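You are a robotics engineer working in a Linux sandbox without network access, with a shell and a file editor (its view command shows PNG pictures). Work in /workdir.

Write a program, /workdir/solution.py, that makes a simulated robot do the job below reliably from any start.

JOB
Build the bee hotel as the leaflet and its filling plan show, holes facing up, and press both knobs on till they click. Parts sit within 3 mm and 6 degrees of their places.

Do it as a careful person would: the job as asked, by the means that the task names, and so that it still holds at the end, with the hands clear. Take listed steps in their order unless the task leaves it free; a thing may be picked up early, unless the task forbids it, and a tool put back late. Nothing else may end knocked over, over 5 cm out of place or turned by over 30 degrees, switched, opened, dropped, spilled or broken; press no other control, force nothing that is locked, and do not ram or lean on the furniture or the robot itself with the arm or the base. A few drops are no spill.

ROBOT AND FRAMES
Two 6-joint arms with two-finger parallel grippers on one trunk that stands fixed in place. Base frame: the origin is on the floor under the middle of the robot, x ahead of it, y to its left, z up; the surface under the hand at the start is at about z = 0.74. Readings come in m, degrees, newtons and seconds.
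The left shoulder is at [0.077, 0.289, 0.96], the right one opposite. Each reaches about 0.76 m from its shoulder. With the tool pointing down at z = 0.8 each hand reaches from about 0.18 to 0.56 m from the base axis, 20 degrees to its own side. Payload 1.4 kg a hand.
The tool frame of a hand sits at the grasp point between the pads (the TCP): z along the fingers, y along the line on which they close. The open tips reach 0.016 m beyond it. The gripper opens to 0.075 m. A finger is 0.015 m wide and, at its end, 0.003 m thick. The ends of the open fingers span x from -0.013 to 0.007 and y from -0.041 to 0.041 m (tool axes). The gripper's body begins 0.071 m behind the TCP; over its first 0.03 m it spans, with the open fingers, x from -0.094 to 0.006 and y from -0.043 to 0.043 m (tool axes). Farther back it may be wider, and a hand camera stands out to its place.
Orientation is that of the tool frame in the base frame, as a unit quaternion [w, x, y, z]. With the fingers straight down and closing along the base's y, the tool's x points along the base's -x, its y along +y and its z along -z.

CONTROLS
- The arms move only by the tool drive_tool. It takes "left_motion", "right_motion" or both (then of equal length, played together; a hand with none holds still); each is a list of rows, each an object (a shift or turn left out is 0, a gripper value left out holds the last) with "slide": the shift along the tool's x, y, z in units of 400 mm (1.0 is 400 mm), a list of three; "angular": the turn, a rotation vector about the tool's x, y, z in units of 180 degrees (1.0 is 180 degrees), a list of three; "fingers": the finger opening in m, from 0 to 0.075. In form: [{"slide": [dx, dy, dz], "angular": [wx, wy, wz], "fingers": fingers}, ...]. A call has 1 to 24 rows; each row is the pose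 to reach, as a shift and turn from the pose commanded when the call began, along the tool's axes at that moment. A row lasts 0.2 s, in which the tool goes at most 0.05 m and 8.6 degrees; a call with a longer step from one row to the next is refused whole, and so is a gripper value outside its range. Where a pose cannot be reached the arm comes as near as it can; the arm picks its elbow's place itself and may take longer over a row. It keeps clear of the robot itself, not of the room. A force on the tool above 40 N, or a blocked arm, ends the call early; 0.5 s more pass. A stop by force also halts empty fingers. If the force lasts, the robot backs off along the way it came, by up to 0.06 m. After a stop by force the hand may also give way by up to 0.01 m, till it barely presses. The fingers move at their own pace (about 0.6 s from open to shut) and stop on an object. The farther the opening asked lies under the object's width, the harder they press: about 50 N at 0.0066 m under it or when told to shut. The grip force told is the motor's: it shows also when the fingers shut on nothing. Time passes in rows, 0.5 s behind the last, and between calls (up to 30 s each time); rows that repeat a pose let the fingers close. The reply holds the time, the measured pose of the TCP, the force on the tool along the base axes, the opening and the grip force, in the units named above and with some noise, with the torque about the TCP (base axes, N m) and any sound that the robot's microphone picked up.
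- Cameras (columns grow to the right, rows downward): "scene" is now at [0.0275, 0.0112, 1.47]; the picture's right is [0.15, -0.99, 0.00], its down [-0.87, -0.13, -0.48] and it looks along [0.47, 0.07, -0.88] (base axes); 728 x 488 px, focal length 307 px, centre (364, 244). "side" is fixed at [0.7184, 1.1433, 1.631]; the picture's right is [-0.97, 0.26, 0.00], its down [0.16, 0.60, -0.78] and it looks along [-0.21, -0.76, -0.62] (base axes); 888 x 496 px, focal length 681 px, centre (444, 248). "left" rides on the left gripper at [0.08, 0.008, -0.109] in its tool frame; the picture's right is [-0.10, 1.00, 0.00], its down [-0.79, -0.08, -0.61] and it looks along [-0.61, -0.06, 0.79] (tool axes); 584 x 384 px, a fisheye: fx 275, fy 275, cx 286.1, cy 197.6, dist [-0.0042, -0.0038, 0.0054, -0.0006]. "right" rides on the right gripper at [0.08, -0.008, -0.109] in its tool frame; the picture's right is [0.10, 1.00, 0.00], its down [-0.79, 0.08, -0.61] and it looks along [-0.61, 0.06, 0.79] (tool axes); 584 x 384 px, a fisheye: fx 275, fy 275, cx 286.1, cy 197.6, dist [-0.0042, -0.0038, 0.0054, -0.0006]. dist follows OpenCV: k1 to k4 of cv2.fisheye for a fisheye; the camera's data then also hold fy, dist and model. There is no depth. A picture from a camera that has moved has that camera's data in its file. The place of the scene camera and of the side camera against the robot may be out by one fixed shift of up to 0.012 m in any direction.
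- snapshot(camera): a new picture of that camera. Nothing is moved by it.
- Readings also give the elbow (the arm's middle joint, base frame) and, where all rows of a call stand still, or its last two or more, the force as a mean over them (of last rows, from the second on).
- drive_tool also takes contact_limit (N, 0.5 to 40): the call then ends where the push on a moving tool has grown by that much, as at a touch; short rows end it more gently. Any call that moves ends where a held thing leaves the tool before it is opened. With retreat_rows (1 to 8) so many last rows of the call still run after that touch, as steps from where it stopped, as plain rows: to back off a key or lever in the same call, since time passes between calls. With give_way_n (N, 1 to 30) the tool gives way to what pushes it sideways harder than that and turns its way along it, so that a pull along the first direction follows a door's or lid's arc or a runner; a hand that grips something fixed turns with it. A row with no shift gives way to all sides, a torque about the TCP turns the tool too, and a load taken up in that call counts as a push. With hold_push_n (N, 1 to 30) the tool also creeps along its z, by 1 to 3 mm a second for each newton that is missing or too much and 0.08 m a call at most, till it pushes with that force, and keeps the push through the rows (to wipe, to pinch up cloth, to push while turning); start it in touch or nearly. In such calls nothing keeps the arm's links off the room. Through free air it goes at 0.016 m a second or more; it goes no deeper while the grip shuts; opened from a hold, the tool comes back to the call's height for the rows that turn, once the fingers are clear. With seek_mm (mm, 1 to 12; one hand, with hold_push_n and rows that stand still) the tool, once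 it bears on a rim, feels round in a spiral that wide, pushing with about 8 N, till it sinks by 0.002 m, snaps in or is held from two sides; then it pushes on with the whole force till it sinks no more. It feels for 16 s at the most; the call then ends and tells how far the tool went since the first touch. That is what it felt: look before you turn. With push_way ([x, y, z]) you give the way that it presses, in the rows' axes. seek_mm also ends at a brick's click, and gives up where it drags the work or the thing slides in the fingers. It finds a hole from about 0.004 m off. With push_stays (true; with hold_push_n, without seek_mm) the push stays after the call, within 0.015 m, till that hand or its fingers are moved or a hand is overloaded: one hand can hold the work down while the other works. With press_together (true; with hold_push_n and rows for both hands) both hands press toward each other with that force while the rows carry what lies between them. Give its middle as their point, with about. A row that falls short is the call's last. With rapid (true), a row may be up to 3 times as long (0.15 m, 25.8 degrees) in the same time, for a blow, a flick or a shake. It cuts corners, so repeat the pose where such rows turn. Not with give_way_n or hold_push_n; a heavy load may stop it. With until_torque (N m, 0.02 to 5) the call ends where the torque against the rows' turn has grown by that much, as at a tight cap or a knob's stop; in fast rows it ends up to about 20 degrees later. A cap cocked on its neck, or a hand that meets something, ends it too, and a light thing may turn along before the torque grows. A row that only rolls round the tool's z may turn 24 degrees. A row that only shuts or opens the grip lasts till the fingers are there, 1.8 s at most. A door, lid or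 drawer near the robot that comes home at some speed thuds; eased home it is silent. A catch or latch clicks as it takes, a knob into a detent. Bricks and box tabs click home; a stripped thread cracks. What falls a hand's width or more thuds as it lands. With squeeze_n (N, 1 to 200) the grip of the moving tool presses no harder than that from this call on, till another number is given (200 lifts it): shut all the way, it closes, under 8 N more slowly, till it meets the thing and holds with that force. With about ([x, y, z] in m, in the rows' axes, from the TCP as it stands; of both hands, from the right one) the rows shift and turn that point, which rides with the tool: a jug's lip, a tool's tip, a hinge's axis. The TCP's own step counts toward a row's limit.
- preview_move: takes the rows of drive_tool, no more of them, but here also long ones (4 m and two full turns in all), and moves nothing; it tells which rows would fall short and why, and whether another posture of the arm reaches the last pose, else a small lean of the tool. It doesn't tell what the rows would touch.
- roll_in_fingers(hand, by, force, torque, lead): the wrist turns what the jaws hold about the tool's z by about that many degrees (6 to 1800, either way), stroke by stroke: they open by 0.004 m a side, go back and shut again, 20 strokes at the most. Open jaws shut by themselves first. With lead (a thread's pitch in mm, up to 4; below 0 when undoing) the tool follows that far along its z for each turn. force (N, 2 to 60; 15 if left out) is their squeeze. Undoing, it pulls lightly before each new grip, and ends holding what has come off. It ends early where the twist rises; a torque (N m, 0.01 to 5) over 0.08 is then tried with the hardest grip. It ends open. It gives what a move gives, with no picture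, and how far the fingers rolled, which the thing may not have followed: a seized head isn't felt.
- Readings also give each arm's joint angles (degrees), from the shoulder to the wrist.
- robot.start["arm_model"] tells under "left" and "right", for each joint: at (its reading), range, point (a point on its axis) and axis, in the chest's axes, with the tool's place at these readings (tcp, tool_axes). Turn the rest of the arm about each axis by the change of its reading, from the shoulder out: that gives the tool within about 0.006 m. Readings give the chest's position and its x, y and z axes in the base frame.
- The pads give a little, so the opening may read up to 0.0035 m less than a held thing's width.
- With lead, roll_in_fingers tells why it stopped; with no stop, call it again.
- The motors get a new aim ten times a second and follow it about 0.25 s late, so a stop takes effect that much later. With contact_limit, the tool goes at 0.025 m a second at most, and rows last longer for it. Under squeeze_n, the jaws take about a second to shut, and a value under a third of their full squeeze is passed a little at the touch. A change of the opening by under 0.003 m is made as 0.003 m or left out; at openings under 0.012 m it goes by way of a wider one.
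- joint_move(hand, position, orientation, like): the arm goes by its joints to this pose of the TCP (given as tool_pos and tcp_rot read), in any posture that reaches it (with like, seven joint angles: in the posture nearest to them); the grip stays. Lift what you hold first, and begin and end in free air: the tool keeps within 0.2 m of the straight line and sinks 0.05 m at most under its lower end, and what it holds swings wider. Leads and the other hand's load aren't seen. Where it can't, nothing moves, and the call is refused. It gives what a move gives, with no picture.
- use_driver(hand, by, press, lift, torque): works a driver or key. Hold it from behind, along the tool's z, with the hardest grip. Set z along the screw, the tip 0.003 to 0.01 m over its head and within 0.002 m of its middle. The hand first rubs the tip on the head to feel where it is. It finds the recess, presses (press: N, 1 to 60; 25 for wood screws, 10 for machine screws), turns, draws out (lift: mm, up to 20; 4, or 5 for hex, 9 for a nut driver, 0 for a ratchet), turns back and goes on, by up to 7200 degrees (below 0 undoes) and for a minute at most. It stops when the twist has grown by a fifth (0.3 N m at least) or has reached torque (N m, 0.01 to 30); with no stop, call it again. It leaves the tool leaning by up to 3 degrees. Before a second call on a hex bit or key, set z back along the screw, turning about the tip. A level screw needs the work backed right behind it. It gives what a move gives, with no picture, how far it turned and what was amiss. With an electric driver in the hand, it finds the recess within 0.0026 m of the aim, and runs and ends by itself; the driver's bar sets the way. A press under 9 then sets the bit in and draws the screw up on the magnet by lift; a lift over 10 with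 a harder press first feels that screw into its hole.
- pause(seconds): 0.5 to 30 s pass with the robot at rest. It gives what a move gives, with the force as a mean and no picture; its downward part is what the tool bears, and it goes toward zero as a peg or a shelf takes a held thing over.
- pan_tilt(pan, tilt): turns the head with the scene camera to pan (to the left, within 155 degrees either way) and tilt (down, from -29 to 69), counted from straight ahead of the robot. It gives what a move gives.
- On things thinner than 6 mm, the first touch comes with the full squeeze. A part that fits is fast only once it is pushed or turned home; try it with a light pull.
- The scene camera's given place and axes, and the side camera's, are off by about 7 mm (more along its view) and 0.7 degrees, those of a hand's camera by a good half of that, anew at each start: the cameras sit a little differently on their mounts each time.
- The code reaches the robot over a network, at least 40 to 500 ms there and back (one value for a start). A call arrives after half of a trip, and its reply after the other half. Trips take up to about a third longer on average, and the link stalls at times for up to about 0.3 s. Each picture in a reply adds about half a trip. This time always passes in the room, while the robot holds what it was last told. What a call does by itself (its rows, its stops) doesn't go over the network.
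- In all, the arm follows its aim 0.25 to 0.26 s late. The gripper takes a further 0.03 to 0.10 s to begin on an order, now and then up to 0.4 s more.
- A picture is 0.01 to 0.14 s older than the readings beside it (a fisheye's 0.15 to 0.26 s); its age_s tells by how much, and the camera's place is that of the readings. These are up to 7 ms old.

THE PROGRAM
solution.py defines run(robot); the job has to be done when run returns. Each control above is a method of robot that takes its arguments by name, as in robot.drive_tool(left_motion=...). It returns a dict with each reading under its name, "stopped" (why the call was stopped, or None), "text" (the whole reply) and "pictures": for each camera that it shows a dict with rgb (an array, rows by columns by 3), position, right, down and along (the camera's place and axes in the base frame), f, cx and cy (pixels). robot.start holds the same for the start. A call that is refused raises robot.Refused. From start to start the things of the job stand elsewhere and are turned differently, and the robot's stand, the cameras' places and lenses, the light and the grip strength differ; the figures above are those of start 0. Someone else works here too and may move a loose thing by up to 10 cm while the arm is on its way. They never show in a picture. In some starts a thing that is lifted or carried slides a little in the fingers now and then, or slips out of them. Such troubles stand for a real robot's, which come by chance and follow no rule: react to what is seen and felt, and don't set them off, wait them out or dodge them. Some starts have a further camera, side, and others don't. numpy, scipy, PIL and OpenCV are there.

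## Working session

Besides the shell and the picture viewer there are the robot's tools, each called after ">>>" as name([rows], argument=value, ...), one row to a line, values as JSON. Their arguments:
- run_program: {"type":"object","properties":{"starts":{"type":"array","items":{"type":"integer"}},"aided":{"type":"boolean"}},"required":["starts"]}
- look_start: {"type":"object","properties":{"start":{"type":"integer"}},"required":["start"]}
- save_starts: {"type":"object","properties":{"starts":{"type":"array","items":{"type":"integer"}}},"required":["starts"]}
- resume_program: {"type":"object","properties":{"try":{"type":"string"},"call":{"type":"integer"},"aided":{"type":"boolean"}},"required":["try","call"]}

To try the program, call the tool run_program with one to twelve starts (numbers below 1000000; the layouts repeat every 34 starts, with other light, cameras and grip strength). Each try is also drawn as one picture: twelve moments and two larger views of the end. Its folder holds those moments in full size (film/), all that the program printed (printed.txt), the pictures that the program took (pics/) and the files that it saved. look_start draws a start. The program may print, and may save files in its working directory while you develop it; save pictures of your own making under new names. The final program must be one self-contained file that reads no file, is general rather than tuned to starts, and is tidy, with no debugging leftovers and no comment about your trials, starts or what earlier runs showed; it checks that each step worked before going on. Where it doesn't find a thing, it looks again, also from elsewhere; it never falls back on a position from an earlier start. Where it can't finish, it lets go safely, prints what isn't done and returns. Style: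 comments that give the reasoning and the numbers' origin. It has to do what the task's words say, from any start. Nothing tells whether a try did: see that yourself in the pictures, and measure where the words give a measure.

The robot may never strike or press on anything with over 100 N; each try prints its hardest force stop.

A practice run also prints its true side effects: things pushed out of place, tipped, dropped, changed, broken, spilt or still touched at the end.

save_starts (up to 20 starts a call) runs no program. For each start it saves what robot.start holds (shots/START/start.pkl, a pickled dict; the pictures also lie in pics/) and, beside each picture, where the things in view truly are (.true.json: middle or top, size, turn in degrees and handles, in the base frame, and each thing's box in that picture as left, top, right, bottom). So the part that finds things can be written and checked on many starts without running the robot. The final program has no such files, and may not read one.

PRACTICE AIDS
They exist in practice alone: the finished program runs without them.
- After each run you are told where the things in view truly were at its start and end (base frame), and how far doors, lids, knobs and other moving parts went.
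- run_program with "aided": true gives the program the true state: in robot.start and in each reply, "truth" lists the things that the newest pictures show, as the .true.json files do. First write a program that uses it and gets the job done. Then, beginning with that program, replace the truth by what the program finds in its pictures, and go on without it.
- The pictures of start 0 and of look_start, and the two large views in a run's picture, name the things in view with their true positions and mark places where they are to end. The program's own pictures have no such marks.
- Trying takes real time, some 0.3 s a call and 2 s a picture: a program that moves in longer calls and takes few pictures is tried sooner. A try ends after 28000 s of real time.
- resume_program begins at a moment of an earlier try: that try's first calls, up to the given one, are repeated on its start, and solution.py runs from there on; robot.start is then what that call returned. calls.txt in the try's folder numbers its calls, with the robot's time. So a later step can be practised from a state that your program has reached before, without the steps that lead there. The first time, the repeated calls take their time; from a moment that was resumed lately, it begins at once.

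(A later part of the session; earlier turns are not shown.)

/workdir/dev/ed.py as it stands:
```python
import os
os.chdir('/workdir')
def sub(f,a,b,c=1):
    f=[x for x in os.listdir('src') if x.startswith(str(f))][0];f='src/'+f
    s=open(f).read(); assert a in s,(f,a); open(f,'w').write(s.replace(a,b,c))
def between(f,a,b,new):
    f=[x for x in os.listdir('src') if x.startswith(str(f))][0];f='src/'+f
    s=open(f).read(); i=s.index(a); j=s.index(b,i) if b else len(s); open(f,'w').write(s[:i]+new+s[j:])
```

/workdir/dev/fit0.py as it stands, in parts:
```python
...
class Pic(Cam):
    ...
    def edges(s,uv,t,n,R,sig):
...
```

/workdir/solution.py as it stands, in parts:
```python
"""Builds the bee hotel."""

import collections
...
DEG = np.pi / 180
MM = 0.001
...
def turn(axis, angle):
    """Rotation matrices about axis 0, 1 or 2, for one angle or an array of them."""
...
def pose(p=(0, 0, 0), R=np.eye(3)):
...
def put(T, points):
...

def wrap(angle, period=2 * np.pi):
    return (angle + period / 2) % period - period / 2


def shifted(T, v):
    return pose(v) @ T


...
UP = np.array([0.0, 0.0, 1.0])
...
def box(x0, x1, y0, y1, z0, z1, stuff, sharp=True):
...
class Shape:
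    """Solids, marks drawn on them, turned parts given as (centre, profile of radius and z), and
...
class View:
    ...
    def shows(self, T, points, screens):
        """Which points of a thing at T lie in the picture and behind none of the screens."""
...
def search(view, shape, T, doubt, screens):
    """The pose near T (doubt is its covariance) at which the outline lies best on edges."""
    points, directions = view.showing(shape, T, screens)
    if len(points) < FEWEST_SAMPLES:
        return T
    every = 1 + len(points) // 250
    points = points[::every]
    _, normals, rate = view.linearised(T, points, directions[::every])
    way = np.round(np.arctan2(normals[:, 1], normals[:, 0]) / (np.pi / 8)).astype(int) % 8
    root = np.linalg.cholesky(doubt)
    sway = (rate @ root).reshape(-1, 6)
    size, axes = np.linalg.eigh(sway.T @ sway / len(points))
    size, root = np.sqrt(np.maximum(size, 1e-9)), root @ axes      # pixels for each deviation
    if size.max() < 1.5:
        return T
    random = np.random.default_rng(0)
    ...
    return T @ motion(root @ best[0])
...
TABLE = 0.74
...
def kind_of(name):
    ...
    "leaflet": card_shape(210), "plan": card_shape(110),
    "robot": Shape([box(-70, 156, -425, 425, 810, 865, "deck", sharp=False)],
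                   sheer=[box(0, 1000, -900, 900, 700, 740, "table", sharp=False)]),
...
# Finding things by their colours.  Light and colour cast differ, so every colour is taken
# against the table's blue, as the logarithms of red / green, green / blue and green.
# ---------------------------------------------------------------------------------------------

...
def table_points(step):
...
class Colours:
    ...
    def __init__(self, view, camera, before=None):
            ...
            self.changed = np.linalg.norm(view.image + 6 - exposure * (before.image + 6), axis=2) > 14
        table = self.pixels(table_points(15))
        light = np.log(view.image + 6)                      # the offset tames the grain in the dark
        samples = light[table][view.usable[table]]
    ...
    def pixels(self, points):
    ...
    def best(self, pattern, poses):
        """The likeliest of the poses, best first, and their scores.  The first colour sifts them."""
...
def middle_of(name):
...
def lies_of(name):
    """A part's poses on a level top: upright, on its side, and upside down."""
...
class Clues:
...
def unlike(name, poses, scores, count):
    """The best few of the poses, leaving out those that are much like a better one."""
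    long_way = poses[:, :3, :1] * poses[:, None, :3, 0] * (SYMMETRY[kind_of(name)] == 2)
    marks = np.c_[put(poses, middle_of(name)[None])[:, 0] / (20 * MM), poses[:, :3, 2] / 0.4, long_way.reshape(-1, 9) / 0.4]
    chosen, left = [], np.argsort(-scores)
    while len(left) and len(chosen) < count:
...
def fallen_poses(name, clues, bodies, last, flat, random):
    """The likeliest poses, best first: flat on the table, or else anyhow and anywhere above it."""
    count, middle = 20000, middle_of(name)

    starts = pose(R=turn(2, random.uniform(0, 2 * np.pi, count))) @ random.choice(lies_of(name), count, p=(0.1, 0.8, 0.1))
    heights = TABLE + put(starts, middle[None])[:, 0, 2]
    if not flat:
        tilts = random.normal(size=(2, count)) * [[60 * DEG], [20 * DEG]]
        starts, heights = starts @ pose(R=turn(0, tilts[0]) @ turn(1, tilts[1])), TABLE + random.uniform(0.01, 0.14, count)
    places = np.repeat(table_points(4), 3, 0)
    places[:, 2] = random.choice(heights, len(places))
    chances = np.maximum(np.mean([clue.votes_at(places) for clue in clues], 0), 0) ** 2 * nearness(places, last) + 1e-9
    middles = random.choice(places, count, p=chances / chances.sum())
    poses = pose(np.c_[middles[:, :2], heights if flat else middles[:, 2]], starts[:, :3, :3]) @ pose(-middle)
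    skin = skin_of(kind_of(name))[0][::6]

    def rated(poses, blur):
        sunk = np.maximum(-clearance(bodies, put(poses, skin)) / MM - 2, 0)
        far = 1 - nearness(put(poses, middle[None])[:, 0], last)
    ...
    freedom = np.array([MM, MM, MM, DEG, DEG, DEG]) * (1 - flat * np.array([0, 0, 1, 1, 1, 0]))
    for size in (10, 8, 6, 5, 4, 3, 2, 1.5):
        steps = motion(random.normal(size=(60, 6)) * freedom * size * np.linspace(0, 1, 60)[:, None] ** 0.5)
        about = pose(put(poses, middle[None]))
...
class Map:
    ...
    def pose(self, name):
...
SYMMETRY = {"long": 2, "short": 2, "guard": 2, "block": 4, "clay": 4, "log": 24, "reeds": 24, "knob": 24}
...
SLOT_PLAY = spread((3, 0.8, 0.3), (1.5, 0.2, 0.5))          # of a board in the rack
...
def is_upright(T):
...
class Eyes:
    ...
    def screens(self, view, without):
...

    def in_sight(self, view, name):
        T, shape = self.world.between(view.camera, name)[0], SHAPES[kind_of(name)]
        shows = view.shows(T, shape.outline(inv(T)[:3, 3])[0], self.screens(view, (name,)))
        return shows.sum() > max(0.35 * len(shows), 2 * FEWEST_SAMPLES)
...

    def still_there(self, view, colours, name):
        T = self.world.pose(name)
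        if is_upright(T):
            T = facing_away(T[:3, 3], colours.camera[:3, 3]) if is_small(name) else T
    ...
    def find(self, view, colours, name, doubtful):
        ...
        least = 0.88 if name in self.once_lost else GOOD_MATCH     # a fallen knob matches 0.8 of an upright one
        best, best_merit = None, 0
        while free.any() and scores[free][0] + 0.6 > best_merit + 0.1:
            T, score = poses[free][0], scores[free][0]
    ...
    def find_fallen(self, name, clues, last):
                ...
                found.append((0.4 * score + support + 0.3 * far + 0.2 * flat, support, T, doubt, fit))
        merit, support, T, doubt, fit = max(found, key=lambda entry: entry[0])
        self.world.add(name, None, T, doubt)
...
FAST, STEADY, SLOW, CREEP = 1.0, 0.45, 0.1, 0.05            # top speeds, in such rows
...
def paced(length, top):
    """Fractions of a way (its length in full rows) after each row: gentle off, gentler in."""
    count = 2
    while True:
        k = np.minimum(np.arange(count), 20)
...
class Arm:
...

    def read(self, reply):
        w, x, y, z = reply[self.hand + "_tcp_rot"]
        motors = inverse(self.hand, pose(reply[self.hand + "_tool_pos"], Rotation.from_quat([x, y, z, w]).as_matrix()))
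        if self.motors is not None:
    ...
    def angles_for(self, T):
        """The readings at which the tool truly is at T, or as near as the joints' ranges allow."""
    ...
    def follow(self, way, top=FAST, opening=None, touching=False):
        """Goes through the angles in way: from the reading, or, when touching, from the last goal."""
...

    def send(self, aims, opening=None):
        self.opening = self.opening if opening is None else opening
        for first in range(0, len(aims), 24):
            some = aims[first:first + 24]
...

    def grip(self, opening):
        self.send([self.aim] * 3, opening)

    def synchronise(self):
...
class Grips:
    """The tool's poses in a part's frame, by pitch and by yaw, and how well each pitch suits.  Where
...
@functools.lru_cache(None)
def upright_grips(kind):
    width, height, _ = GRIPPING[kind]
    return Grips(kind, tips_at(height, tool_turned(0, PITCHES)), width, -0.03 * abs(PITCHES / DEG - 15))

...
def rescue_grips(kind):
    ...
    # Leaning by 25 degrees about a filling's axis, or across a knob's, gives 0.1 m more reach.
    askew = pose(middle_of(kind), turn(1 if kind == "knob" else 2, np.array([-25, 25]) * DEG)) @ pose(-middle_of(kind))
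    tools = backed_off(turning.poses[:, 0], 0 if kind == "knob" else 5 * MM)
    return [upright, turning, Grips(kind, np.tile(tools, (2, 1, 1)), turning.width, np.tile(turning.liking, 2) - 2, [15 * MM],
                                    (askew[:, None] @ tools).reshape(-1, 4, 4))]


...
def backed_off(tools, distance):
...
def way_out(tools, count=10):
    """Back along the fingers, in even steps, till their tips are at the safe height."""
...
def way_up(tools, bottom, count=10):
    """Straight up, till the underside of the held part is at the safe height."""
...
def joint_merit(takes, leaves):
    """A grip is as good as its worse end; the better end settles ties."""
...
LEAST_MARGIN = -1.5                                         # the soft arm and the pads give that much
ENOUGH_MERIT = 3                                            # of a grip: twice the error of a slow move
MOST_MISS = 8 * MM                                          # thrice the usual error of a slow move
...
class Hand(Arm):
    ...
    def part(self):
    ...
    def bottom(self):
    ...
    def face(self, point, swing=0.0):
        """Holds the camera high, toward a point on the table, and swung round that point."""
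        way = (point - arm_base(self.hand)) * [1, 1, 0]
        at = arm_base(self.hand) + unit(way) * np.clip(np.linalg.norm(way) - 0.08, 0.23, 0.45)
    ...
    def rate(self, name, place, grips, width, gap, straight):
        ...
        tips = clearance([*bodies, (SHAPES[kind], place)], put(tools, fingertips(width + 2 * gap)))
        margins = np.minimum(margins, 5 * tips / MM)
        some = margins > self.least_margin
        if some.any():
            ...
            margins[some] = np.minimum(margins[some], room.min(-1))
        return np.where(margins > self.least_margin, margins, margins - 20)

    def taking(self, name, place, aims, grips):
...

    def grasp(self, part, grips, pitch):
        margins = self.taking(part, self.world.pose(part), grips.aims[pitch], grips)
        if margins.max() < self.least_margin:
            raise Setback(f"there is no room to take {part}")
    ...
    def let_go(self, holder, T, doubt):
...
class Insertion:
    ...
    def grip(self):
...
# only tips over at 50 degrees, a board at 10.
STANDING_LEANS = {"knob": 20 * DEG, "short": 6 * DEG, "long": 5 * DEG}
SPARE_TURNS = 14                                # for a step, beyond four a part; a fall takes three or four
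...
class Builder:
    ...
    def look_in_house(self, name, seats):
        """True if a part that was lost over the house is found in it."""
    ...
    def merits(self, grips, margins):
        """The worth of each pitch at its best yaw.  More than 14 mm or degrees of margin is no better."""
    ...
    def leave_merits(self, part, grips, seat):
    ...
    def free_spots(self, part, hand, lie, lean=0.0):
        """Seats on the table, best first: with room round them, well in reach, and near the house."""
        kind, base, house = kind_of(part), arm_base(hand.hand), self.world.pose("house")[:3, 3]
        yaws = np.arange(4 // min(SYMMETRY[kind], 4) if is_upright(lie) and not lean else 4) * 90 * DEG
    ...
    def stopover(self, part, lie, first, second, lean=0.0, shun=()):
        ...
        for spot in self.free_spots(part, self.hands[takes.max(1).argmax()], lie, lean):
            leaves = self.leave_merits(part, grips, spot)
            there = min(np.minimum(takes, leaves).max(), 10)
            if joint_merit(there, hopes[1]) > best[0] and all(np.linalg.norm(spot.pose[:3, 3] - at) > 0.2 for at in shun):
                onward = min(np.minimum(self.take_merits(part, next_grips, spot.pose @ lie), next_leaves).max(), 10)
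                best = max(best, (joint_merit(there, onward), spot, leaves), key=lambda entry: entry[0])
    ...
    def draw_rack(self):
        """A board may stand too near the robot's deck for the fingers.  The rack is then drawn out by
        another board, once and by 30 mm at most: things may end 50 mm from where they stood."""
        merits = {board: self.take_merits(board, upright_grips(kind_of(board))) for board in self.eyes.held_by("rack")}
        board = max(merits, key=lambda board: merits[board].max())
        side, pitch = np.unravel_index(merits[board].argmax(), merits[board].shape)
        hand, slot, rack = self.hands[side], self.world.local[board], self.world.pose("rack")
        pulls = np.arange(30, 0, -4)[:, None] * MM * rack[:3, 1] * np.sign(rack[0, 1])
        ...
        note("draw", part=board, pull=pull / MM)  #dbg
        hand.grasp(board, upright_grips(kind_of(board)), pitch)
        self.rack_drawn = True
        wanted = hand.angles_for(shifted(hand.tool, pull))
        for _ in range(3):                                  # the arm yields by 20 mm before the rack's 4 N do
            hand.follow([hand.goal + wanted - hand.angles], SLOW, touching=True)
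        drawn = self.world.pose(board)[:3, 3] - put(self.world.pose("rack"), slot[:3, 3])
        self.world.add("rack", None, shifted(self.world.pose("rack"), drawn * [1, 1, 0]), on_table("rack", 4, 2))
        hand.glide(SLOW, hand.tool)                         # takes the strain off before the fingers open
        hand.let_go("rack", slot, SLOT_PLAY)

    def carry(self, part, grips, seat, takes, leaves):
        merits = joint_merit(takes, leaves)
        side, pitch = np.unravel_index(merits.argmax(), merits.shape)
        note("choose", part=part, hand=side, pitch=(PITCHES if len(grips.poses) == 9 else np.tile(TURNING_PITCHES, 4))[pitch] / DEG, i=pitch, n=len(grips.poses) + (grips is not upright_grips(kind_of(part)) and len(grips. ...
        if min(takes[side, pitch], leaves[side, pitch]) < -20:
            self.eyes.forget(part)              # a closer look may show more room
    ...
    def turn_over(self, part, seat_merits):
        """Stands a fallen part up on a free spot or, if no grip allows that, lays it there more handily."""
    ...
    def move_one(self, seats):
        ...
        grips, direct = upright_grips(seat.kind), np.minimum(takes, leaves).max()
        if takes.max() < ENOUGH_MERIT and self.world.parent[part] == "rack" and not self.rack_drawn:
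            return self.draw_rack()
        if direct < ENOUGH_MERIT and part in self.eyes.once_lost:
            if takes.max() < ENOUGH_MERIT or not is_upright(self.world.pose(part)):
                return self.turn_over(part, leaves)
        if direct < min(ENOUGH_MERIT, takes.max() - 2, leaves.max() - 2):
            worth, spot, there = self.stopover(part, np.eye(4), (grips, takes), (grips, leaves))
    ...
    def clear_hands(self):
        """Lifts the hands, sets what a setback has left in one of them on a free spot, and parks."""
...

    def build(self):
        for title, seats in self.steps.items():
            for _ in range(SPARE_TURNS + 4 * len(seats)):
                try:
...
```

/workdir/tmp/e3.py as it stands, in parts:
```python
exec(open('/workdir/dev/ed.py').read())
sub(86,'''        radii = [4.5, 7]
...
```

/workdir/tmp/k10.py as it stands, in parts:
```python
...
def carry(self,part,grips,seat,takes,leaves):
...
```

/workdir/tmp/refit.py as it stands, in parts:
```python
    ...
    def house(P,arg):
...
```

View /workdir/tmp/a.png

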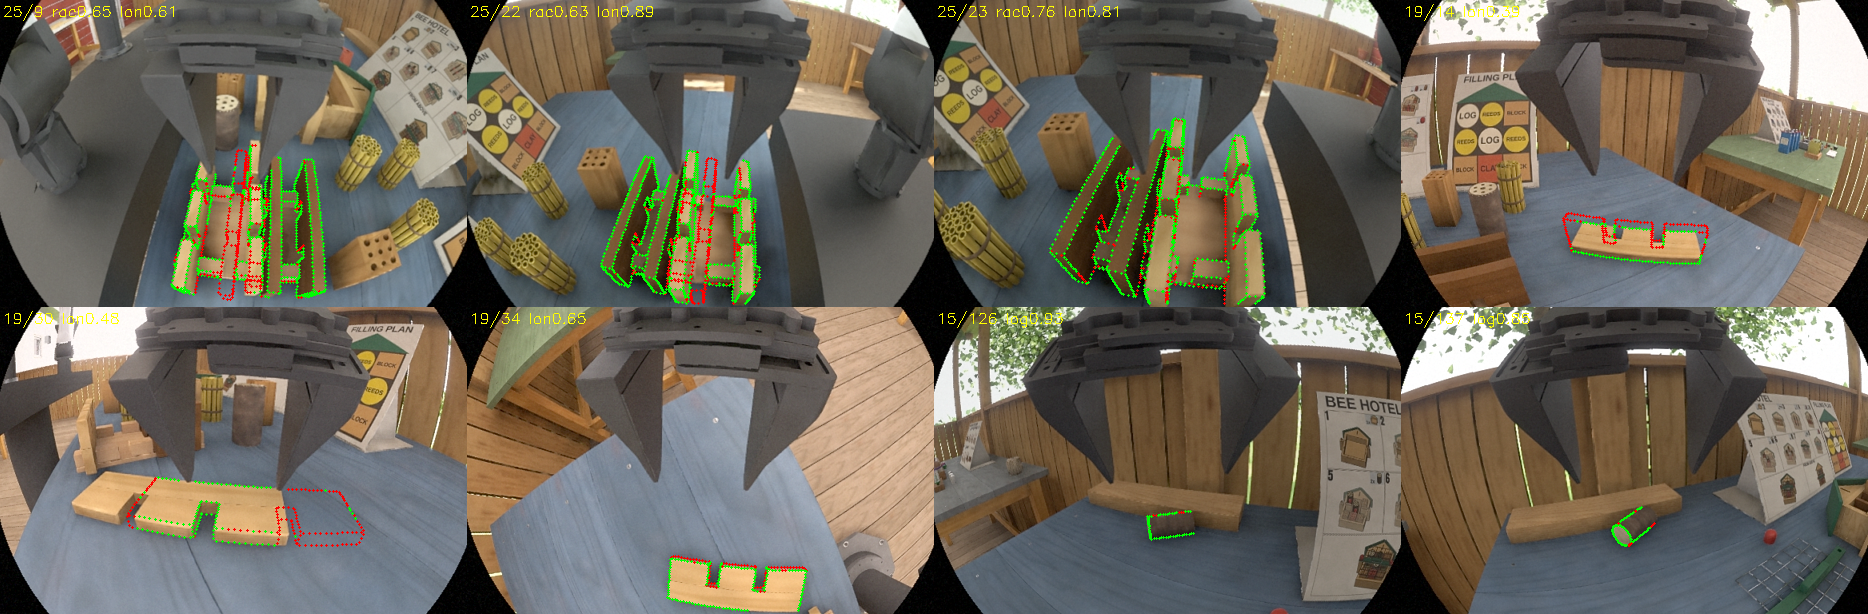

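```bash
cd /workdir; export OMP_NUM_THREADS=1; cat > tmp/k13.py <<'EOF'
import pickle,glob,sys,numpy as np
for d in sorted(glob.glob('/workdir/runs/028_start*')+glob.glob('/workdir/runs/029_start*')):
    try: L=pickle.load(open(d+'/log.pkl','rb'))
    except Exception: continue
    cur=None;out=[]
    for e in L:
        if e['name']!='note': continue
        k=e['kw'];t=e['tag_']
        if t=='choose':
            cur=None
            if k['part'][:4] in('long','shor') and k['n']==18 and k['lie']>.9: cur=[k['part'],f"i{k['i']} {k['pitch']:.0f} lv{k['leave']:.0f}"]
        if cur and t=='held': cur.append('sw%.0f'%k['off'][3])
        if cur and t=='trim': cur.append('miss%.0f'%k['miss'])
        if cur and t=='at': cur.append('z%.0f/r%.0f'%(k['off'][2],k['off'][3]))
        if cur and t=='fit' and k['name']==cur[0]: m=k['match']
        if cur and t=='placed': out.append(' '.join(cur)+f' -> {m}');cur=None
    for o in out: print(d[-11:],o)
EOF
python3 tmp/k13.py
```

```text
/028_start1 short 1 i8 48 lv-3 sw0 sw0 miss3 z8/r-0 z6/r0 -> 0.97
028_start12 short 1 i8 48 lv-3 sw0 sw0 miss4 z9/r-0 z8/r-0 -> 0.9
028_start14 long 1 i7 40 lv1 sw-0 sw-0 miss3 z8/r-0 z2/r0 -> 0.99
028_start17 long 1 i8 48 lv14 sw1 sw1 miss2 z6/r-0 z3/r1 -> 0.99
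028_start20 long 1 i7 40 lv9 sw-0 sw-0 miss2 z7/r0 z2/r-0 -> 0.99
028_start29 long 2 i8 48 lv11 sw-1 sw-1 miss4 z9/r-0 z2/r0 -> 0.98
028_start29 long 2 i7 40 lv4 sw1 sw1 miss5 z10/r-0 z1/r0 -> 1.0
/028_start3 long 1 i7 40 lv6 sw-0 sw-0 miss4 z9/r-0 z1/r0 -> 0.97
/028_start6 long 2 i7 40 lv11 sw1 sw1 miss3 z8/r-0 z1/r0 -> 1.0
029_start15 short 2 i8 48 lv11 sw-0 sw-0 miss1 z5/r0 z-2/r-0 -> 0.99
029_start15 short 1 i8 48 lv11 sw0 sw0 miss3 z8/r0 z2/r-1 -> 0.99
029_start19 long 2 i9 -48 lv14 sw-0 sw1 miss1 z6/r0 z2/r-1 -> 0.39
029_start19 long 2 i11 -32 lv11 sw-0 sw-0 miss1 z4/r-0 z1/r-1 -> 0.91
029_start19 short 2 i8 48 lv11 sw-0 sw-0 miss3 z8/r-0 z1/r-0 -> 0.98
029_start19 short 1 i8 48 lv11 sw0 sw0 miss3 z8/r-0 z2/r-0 -> 0.99
029_start20 short 2 i8 48 lv11 sw0 sw0 miss4 z9/r-0 z1/r-0 -> 0.99
029_start20 short 1 i8 48 lv0 sw0 sw0 miss3 z8/r-0 z4/r-0 -> 0.98
029_start25 short 2 i8 48 lv11 sw-0 sw-0 miss3 z8/r0 z-0/r-1 -> 0.81
029_start25 short 1 i8 48 lv11 sw-0 sw0 miss3 z7/r0 z1/r-0 -> 0.85
029_start30 long 2 i7 40 lv14 sw1 sw1 miss4 z8/r0 z-1/r-0 -> 0.99
029_start32 long 1 i7 40 lv14 sw-0 sw-0 miss1 z6/r0 z-1/r-0 -> 0.97
029_start32 short 2 i8 48 lv11 sw0 sw0 miss2 z7/r0 z1/r-0 -> 0.99
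```

```bash
cd /workdir; python3 - <<'EOF'
exec(open('/workdir/dev/ed.py').read())
sub(90,'''{"knob": 20 * DEG, "short": 6 * DEG, "long": 5 * DEG}''','''{"knob": 20 * DEG, "short": 6 * DEG}''')
sub(90,'''        another board, once and by 30 mm at most: things may end 50 mm from where they stood."""
''','''        another board, once and by 30 mm at most: things may end 50 mm from where they stood.
        False if no board can be gripped."""
''')
sub(90,'''        side, pitch = np.unravel_index(merits[board].argmax(), merits[board].shape)
''','''        if merits[board].max() < 0:
            return False
        side, pitch = np.unravel_index(merits[board].argmax(), merits[board].shape)
''')
sub(90,'''        hand.grasp(board, upright_grips(kind_of(board)), pitch)
''','''        self.tried[board, upright_grips(kind_of(board))] += merits[board] == merits[board].max()
        hand.grasp(board, upright_grips(kind_of(board)), pitch)
''')
sub(90,'''        hand.let_go("rack", slot, SLOT_PLAY)
''','''        hand.let_go("rack", slot, SLOT_PLAY)
        return True
''')
sub(90,'''        if takes.max() < ENOUGH_MERIT and self.world.parent[part] == "rack" and not self.rack_drawn:
            return self.draw_rack()
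''','''        cramped = takes.max() < ENOUGH_MERIT
        if cramped and self.world.parent[part] == "rack" and not self.rack_drawn and self.draw_rack():
            return
''')
sub(90,'''            if takes.max() < ENOUGH_MERIT or not is_upright(self.world.pose(part)):
                return self.turn_over(part, leaves)
''','''            if cramped or not is_upright(self.world.pose(part)):
                self.turn_over(part, leaves)
                return
''')
EOF
cat > dev/final.py <<'EOF'
# builds the final solution.py: src without the lines that end in #dbg
import glob,ast,re,collections,sys
text=''.join(open(f).read() for f in sorted(glob.glob('/workdir/src/*.py')))
text=''.join(l for l in text.splitlines(True) if not l.rstrip().endswith('#dbg')).rstrip()+'\n'
tree=ast.parse(text)
open(sys.argv[1] if len(sys.argv)>1 else '/workdir/solution.py','w').write(text)
lines=text.splitlines();print(len(lines),'lines')
for i,l in enumerate(lines,1):
    if len(l)>120 or l!=l.rstrip(): print(i,len(l),l.strip())
used=collections.Counter(n.id for n in ast.walk(tree) if isinstance(n,ast.Name) and isinstance(n.ctx,ast.Load))
used+=collections.Counter(n.attr for n in ast.walk(tree) if isinstance(n,ast.Attribute) and isinstance(n.ctx,ast.Load))
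defs={n.name for n in ast.walk(tree) if isinstance(n,(ast.FunctionDef,ast.ClassDef))}|{n.id for n in ast.walk(tree) if isinstance(n,ast.Name) and isinstance(n.ctx,ast.Store)}|{n.attr for n in ast.walk(tree) if isinstance(n,ast.Attribute) and isinstance(n.ctx,ast.Store)}
print('unused:',[d for d in defs if not used[d]])
import builtins
args={a.arg for n in ast.walk(tree) if isinstance(n,ast.arguments) for a in n.args+n.kwonlyargs+[x for x in(n.vararg,n.kwarg) if x]}
imps={(a.asname or a.name) for n in ast.walk(tree) if isinstance(n,(ast.Import,ast.ImportFrom)) for a in n.names}|{n.name for n in ast.walk(tree) if isinstance(n,ast.ExceptHandler)}
print('undefined:',{n.id for n in ast.walk(tree) if isinstance(n,ast.Name)}-defs-args-imps-set(dir(builtins)))
for f in ast.walk(tree):
    if isinstance(f,ast.FunctionDef):
        ld={n.id for n in ast.walk(f) if isinstance(n,ast.Name) and isinstance(n.ctx,ast.Load)}
        st={n.id for n in ast.walk(f) if isinstance(n,ast.Name) and isinstance(n.ctx,ast.Store)}|{a.arg for a in f.args.args}
        if st-ld-{'_','self'}: print('unused in',f.name,st-ld-{'_','self'})
EOF
python3 dev/final.py tmp/final.py
```

```text
2236 lines
807 124 marks = np.c_[put(poses, middle_of(name)[None])[:, 0] / (20 * MM), poses[:, :3, 2] / 0.4, long_way.reshape(-1, 9) / 0.4]
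824 122 starts = pose(R=turn(2, random.uniform(0, 2 * np.pi, count))) @ random.choice(lies_of(name), count, p=(0.1, 0.8, 0.1))
828 123 starts, heights = starts @ pose(R=turn(0, tilts[0]) @ turn(1, tilts[1])), TABLE + random.uniform(0.01, 0.14, count)
1214 123 if abs(facing) < 0.4 or not view.shows(T, 1.2 * (end[inner] - middle) + middle, self.screens(view, (name,))).all():
1414 126 TURNING = {"long": (47, 53), "short": (14, 13), "knob": (15, 8), **dict.fromkeys(("block", "clay", "log", "reeds"), (67, 18))}
1465 125 return [upright, turning, Grips(kind, shifted(upright.poses[:, 0], 10 * MM * UP), upright.width, upright.liking - 1)]
1469 126 return [upright, turning, Grips(kind, np.tile(tools, (2, 1, 1)), turning.width, np.tile(turning.liking, 2) - 2, [15 * MM],
1477 122 balls += [(-94, y, -56, 0) for y in np.linspace(-48, 48, 5)]        # its tail, which touches first when it leans back
1593 121 self.follow(self.angles_for((way_up(self.tool, self.bottom()) if self.part else way_out(self.tool))[1:]), STEADY)
1989 126 for swing in np.array([25, -25, 55, -55]) * self.eyes.random.uniform(0.7, 1.2) * self.eyes.random.choice([DEG, -DEG]):
2006 122 for name in sorted(set(self.eyes.once_lost) - set(self.eyes.known)):     # wanted now or not, it may be in the way
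2077 122 if joint_merit(there, hopes[1]) > best[0] and all(np.linalg.norm(spot.pose[:3, 3] - at) > 0.2 for at in shun):
unused: ['wrap', 'run', '_']
undefined: set()
unused in find_fallen {'merit'}
```

```bash
cd /workdir; python3 - <<'EOF'
exec(open('/workdir/dev/ed.py').read())
sub('00','''"""Builds the bee hotel."""
''','''"""Builds the bee hotel from its kit, by the leaflet's steps and the filling plan.

The head's camera finds the things by their colours, and the hands' cameras fit models of them to
edges.  One map ties things, cameras and arms together, so each picture also corrects the arms.

One hand at a time takes a part, measures it in its fingers against the house, leads it in, and
checks from above that it sits; a knob is pressed till its click is heard.  Whatever fails raises
a Setback: the hands get clear, look afresh and go on from what they see.  That also takes care of
a part that someone has moved, or that has slipped from the fingers.
"""
''')
between(10,'def wrap(','def shifted','')
sub(40,'''    """The pose near T (doubt is its covariance) at which the outline lies best on edges."""
''','''    """The pose near T (doubt is its covariance) at which the outline lies best on edges.

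    Random tries are scored on blurred edges, and the best are varied again on ever sharper ones.
    A doubt of under 1.5 pixels needs no search: the least squares reach that far by themselves.
    """
''')
sub(50,'''    "robot": Shape([box(-70, 156''','''    # In the base frame: the deck that the arms stand on, and the table in front of it.
    "robot": Shape([box(-70, 156''')
sub(55,'''# against the table's blue, as the logarithms of red / green, green / blue and green.
''','''# against the table's blue, as the logarithms of red / green, green / blue and green.  The values
# are read from pictures of the kit.
''')
sub(55,'''        table = self.pixels(table_points(15))
''','''        table = self.pixels(table_points(15))               # the bluest of these are bare table
''')
sub(57,'''    long_way = poses[:, :3, :1] * poses[:, None, :3, 0] * (SYMMETRY[kind_of(name)] == 2)
    marks = np.c_[put(poses, middle_of(name)[None])[:, 0] / (20 * MM), poses[:, :3, 2] / 0.4, long_way.reshape(-1, 9) / 0.4]
''','''    long_way = (poses[:, :3, :1] * poses[:, None, :3, 0]).reshape(-1, 9) * (SYMMETRY[kind_of(name)] == 2)
    marks = np.c_[put(poses, middle_of(name)[None])[:, 0] / (20 * MM), poses[:, :3, 2] / 0.4, long_way / 0.4]
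''')
sub(57,'''leaving out those that are much like a better one."""''','''leaving out those within 20 mm and 0.4 radians of a better one."""''')
sub(57,'''    count, middle = 20000, middle_of(name)

    starts = pose(R=turn(2, random.uniform(0, 2 * np.pi, count))) @ random.choice(lies_of(name), count, p=(0.1, 0.8, 0.1))
    heights = TABLE + put(starts, middle[None])[:, 0, 2]
    if not flat:
        tilts = random.normal(size=(2, count)) * [[60 * DEG], [20 * DEG]]
        starts, heights = starts @ pose(R=turn(0, tilts[0]) @ turn(1, tilts[1])), TABLE + random.uniform(0.01, 0.14, count)
''','''    count, middle = 20000, middle_of(name)
    yaws = pose(R=turn(2, random.uniform(0, 2 * np.pi, count)))
    lies = yaws @ random.choice(lies_of(name), count, p=(0.1, 0.8, 0.1))
    heights = TABLE + put(lies, middle[None])[:, 0, 2]
    if not flat:
        tilts = random.normal(size=(2, count)) * [[60 * DEG], [20 * DEG]]
        lies = lies @ pose(R=turn(0, tilts[0]) @ turn(1, tilts[1]))
        heights = TABLE + random.uniform(0.01, 0.14, count)         # up to lying on the house
''')
sub(57,'starts[:, :3, :3]','lies[:, :3, :3]')
sub(57,'''    def rated(poses, blur):
''','''    def rated(poses, blur):                     # 25 mm inside another thing cancel a perfect score
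''')
sub(57,'''    for size in (10, 8, 6, 5, 4, 3, 2, 1.5):
''','''    for size in (10, 8, 6, 5, 4, 3, 2, 1.5):    # millimetres and degrees
''')
sub(65,'''        merit, support, T, doubt, fit = max(found''','''        _, support, T, doubt, fit = max(found''')
sub(65,'''        if abs(facing) < 0.4 or not view.shows(T, 1.2 * (end[inner] - middle) + middle, self.screens(view, (name,))).all():
            return True
''','''        shows = view.shows(T, 1.2 * (end[inner] - middle) + middle, self.screens(view, (name,)))
        if abs(facing) < 0.4 or not shows.all():            # seen flatter than 24 degrees, the holes close up
            return True
''')
sub(65,'''    def in_sight(self, view, name):
''','''    def in_sight(self, view, name):
        """Whether over a third of its outline should show; with less, a fit tells nothing."""
''')
sub(65,'''    def still_there(self, view, colours, name):
''','''    def still_there(self, view, colours, name):
        """Both its colours and its edges must show where the map has it."""
''')
sub(65,'''        best, best_merit = None, 0
''','''        best, best_merit = None, 0              # the merit is the colours' score and 0.6 times the match
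''')
sub(70,'''    """Fractions of a way (its length in full rows) after each row: gentle off, gentler in."""
''','''    """Fractions of a way (its length in full rows) after each row: gentle off, gentler in.
    The last row is a fiftieth of a full one, under a millimetre, which leaves nothing to coast."""
''')
sub(70,'''    def read(self, reply):
''','''    def read(self, reply):
        """The readings are those of the motors; a link trails its motor by the gear's play."""
''')
sub(70,'''    def send(self, aims, opening=None):
''','''    def send(self, aims, opening=None):
        """As drive_tool wants them: 24 rows a call, in units of 0.4 m and half turns from the last aim."""
''')
sub(70,'''    def grip(self, opening):
''','''    def grip(self, opening):
        """Three rows are the 0.6 s that the fingers take from open to shut."""
''')
sub(80,'''TURNING = {"long": (47, 53), "short": (14, 13), "knob": (15, 8), **dict.fromkeys(("block", "clay", "log", "reeds"), (67, 18))}
TAB, TAB_GAP = 43.6 * MM, 5.5 * MM               # the gap''','''TURNING = {"long": (47, 53), "short": (14, 13), "knob": (15, 8),
           **dict.fromkeys(("block", "clay", "log", "reeds"), (67, 18))}
TAB, TAB_GAP = 43.6 * MM, 5.5 * MM              # the gap''')
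sub(80,'''        return [upright, turning, Grips(kind, shifted(upright.poses[:, 0], 10 * MM * UP), upright.width, upright.liking - 1)]
''','''        higher = shifted(upright.poses[:, 0], 10 * MM * UP)
        return [upright, turning, Grips(kind, higher, upright.width, upright.liking - 1)]
''')
sub(80,'''    askew = pose(middle_of(kind), turn(1 if kind == "knob" else 2, np.array([-25, 25]) * DEG)) @ pose(-middle_of(kind))
    tools = backed_off(turning.poses[:, 0], 0 if kind == "knob" else 5 * MM)
    return [upright, turning, Grips(kind, np.tile(tools, (2, 1, 1)), turning.width, np.tile(turning.liking, 2) - 2, [15 * MM],
                                    (askew[:, None] @ tools).reshape(-1, 4, 4))]
''','''    askew = pose(middle_of(kind), turn(1 if kind == "knob" else 2, np.array([-25, 25]) * DEG)) @ pose(-middle_of(kind))
    tools = backed_off(turning.poses[:, 0], 0 if kind == "knob" else 5 * MM)
    aims, liking = (askew[:, None] @ tools).reshape(-1, 4, 4), np.tile(turning.liking, 2) - 2
    return [upright, turning, Grips(kind, np.tile(tools, (2, 1, 1)), turning.width, liking, [15 * MM], aims)]
''')
sub(80,'''    balls += [(-94, y, -56, 0) for y in np.linspace(-48, 48, 5)]        # its tail, which touches first when it leans back
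''','''    balls += [(-94, y, -56, 0) for y in np.linspace(-48, 48, 5)]        # its tail, lowest when it leans back
''')
sub(80,'''def upright_grips(kind):
''','''def upright_grips(kind):
    """A pitch of 15 degrees is liked best: it suits most of the table, and the camera sees round the part."""
''')
sub(82,'''        self.follow(self.angles_for((way_up(self.tool, self.bottom()) if self.part else way_out(self.tool))[1:]), STEADY)
''','''        way = way_up(self.tool, self.bottom()) if self.part else way_out(self.tool)
        self.follow(self.angles_for(way[1:]), STEADY)
''')
sub(82,'''        """Holds the camera high, toward a point on the table, and swung round that point."""
''','''        """Holds the camera toward a point on the table, and swung round that point.  The tool stays at
        the height of the arm's foot and well within reach, and pitches more the farther off the point is."""
''')
sub(82,'''        margins = np.minimum(margins, 5 * tips / MM)
''','''        margins = np.minimum(margins, 5 * tips / MM)        # the tips' 3 mm are to count as full room
''')
sub(82,'''        return np.where(margins > self.least_margin, margins, margins - 20)
''','''        return np.where(margins > self.least_margin, margins, margins + UNFIT)
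''')
sub(82,'''ENOUGH_MERIT = 3 ''','''UNFIT = -20                                                 # added below that, so that no liking makes up for it
ENOUGH_MERIT = 3 ''')
sub(90,'''leaves[side, pitch]) < -20:''','''leaves[side, pitch]) < UNFIT:''')
sub(82,'''    def grasp(self, part, grips, pitch):
''','''    def grasp(self, part, grips, pitch):
        """Looks from on high and again with the tips just short of the part; checks the width gripped."""
''')
sub(90,'''        for swing in np.array([25, -25, 55, -55]) * self.eyes.random.uniform(0.7, 1.2) * self.eyes.random.choice([DEG, -DEG]):
            hand.face(point, swing)
''','''        swings = np.array([25, -25, 55, -55]) * self.eyes.random.uniform(0.7, 1.2)      # each search from new sides
        for swing in swings * self.eyes.random.choice([DEG, -DEG]):
            hand.face(point, swing)
''')
sub(90,'''        for name in sorted(set(self.eyes.once_lost) - set(self.eyes.known)):     # wanted now or not, it may be in the way
            if not self.look_in_house(name, seats):
''','''        for name in sorted(set(self.eyes.once_lost) - set(self.eyes.known)):
            if not self.look_in_house(name, seats):         # wanted now or not, it may be in the way
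''')
sub(90,'''            leaves = self.leave_merits(part, grips, spot)
            there = min(np.minimum(takes, leaves).max(), 10)
            if joint_merit(there, hopes[1]) > best[0] and all(np.linalg.norm(spot.pose[:3, 3] - at) > 0.2 for at in shun):
''','''            if any(np.linalg.norm(spot.pose[:3, 3] - at) < 0.2 for at in shun):         # the hand needs that much
                continue
            leaves = self.leave_merits(part, grips, spot)
            there = min(np.minimum(takes, leaves).max(), 10)
            if joint_merit(there, hopes[1]) > best[0]:
''')
sub(90,'''        """Seats on the table, best first: with room round them, well in reach, and near the house."""
''','''        """Seats on the table, best first: with 30 mm of room round them, back from the table's edge,
        in the middle of the arm's reach (0.42 m), and near the house."""
''')
sub(90,'''    def carry(self, part, grips, seat, takes, leaves):
''','''    def carry(self, part, grips, seat, takes, leaves):
        """Brings a part to a seat with the hand and the pitch that suit both ends best."""
''')
sub(90,'''    def build(self):
''','''    def build(self):
        """Stops at a step that cannot be done, since the later ones rest on it."""
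''')
sub(90,'''    for _ in range(3):
        try:
            builder.clear_hands()''','''    for _ in range(3):                          # getting clear can meet with a setback too
        try:
            builder.clear_hands()''')
EOF
python3 dev/final.py; export OMP_NUM_THREADS=1; python3 -c "
import solution; print('imports')"; grep -nE "dbg|DBG|note\(|open\(|pickle|truth" solution.py; grep -nE "\b(start|starts|try|tries|trial|run|runs)\b" solution.py | grep -E '#|"""' | cut -c1-170; timeout 400 python3 tmp/k10.py "[(28,23,22,'short 1','short dividers'),(28,20,65,'block 2','clay and drilled blocks'),(29,30,62,'short 1','short dividers')]" 2>&1 | tail -22
```

```text
2268 lines
unused: ['_', 'run']
undefined: set()
imports
97:# Kinematics.  Lengths and ranges are those of robot.start["arm_model"], turned to the posture
295:        faces = facing > 0.27 * (a == b).all(1)         # marks on a face seen at under 16 degrees run together
486:# The house's x points to its roof; a board's or the guard's x runs along it.
574:# 3 mm more, since the commands run that far ahead of the hand.
871:# The joints' zeros are off anew at each start: most at the wrist, which gives the task's
2006:        # It may have been mixed up with its like, so later searches also start from where those were lost.
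2093:        detour += self.eyes.random.uniform(0, 0.05, len(spots))     # so that a second try takes another spot
23 short 1 [ 0.4  -0.4   0.76]
    short 1 n 18 1 12 11 10 (array([ 0.39, -0.66]), 0, np.float64(0.0)) 6s
    short 1 n 18 1 8 6 11 (array([ 0.39, -0.62]), 1, np.float64(0.1)) 1s
    short 1 n 9 1 3 14 9 house 
20 block 2 [ 0.6  -0.18  0.76]
    reeds 3 n 9 1 3 12 14 (array([ 0.42, -0.52]), 1, np.float64(0.0)) 1s
    reeds 1 n 9 1 3 14 14 (array([ 0.39, -0.14]), 1, np.float64(0.0)) 1s
    block 2 n 18 1 15 11 0 (array([ 0.35, -0.38]), 0, np.float64(0.0)) 4s
    block 2 n 18 1 6 6 10 (array([ 0.35, -0.49]), 1, np.float64(0.0)) 1s
    block 2 n 9 1 3 14 14 house 
30 short 1 [0.53 0.56 0.74]
    short 1 n 9 0 4 14 9 house 
```

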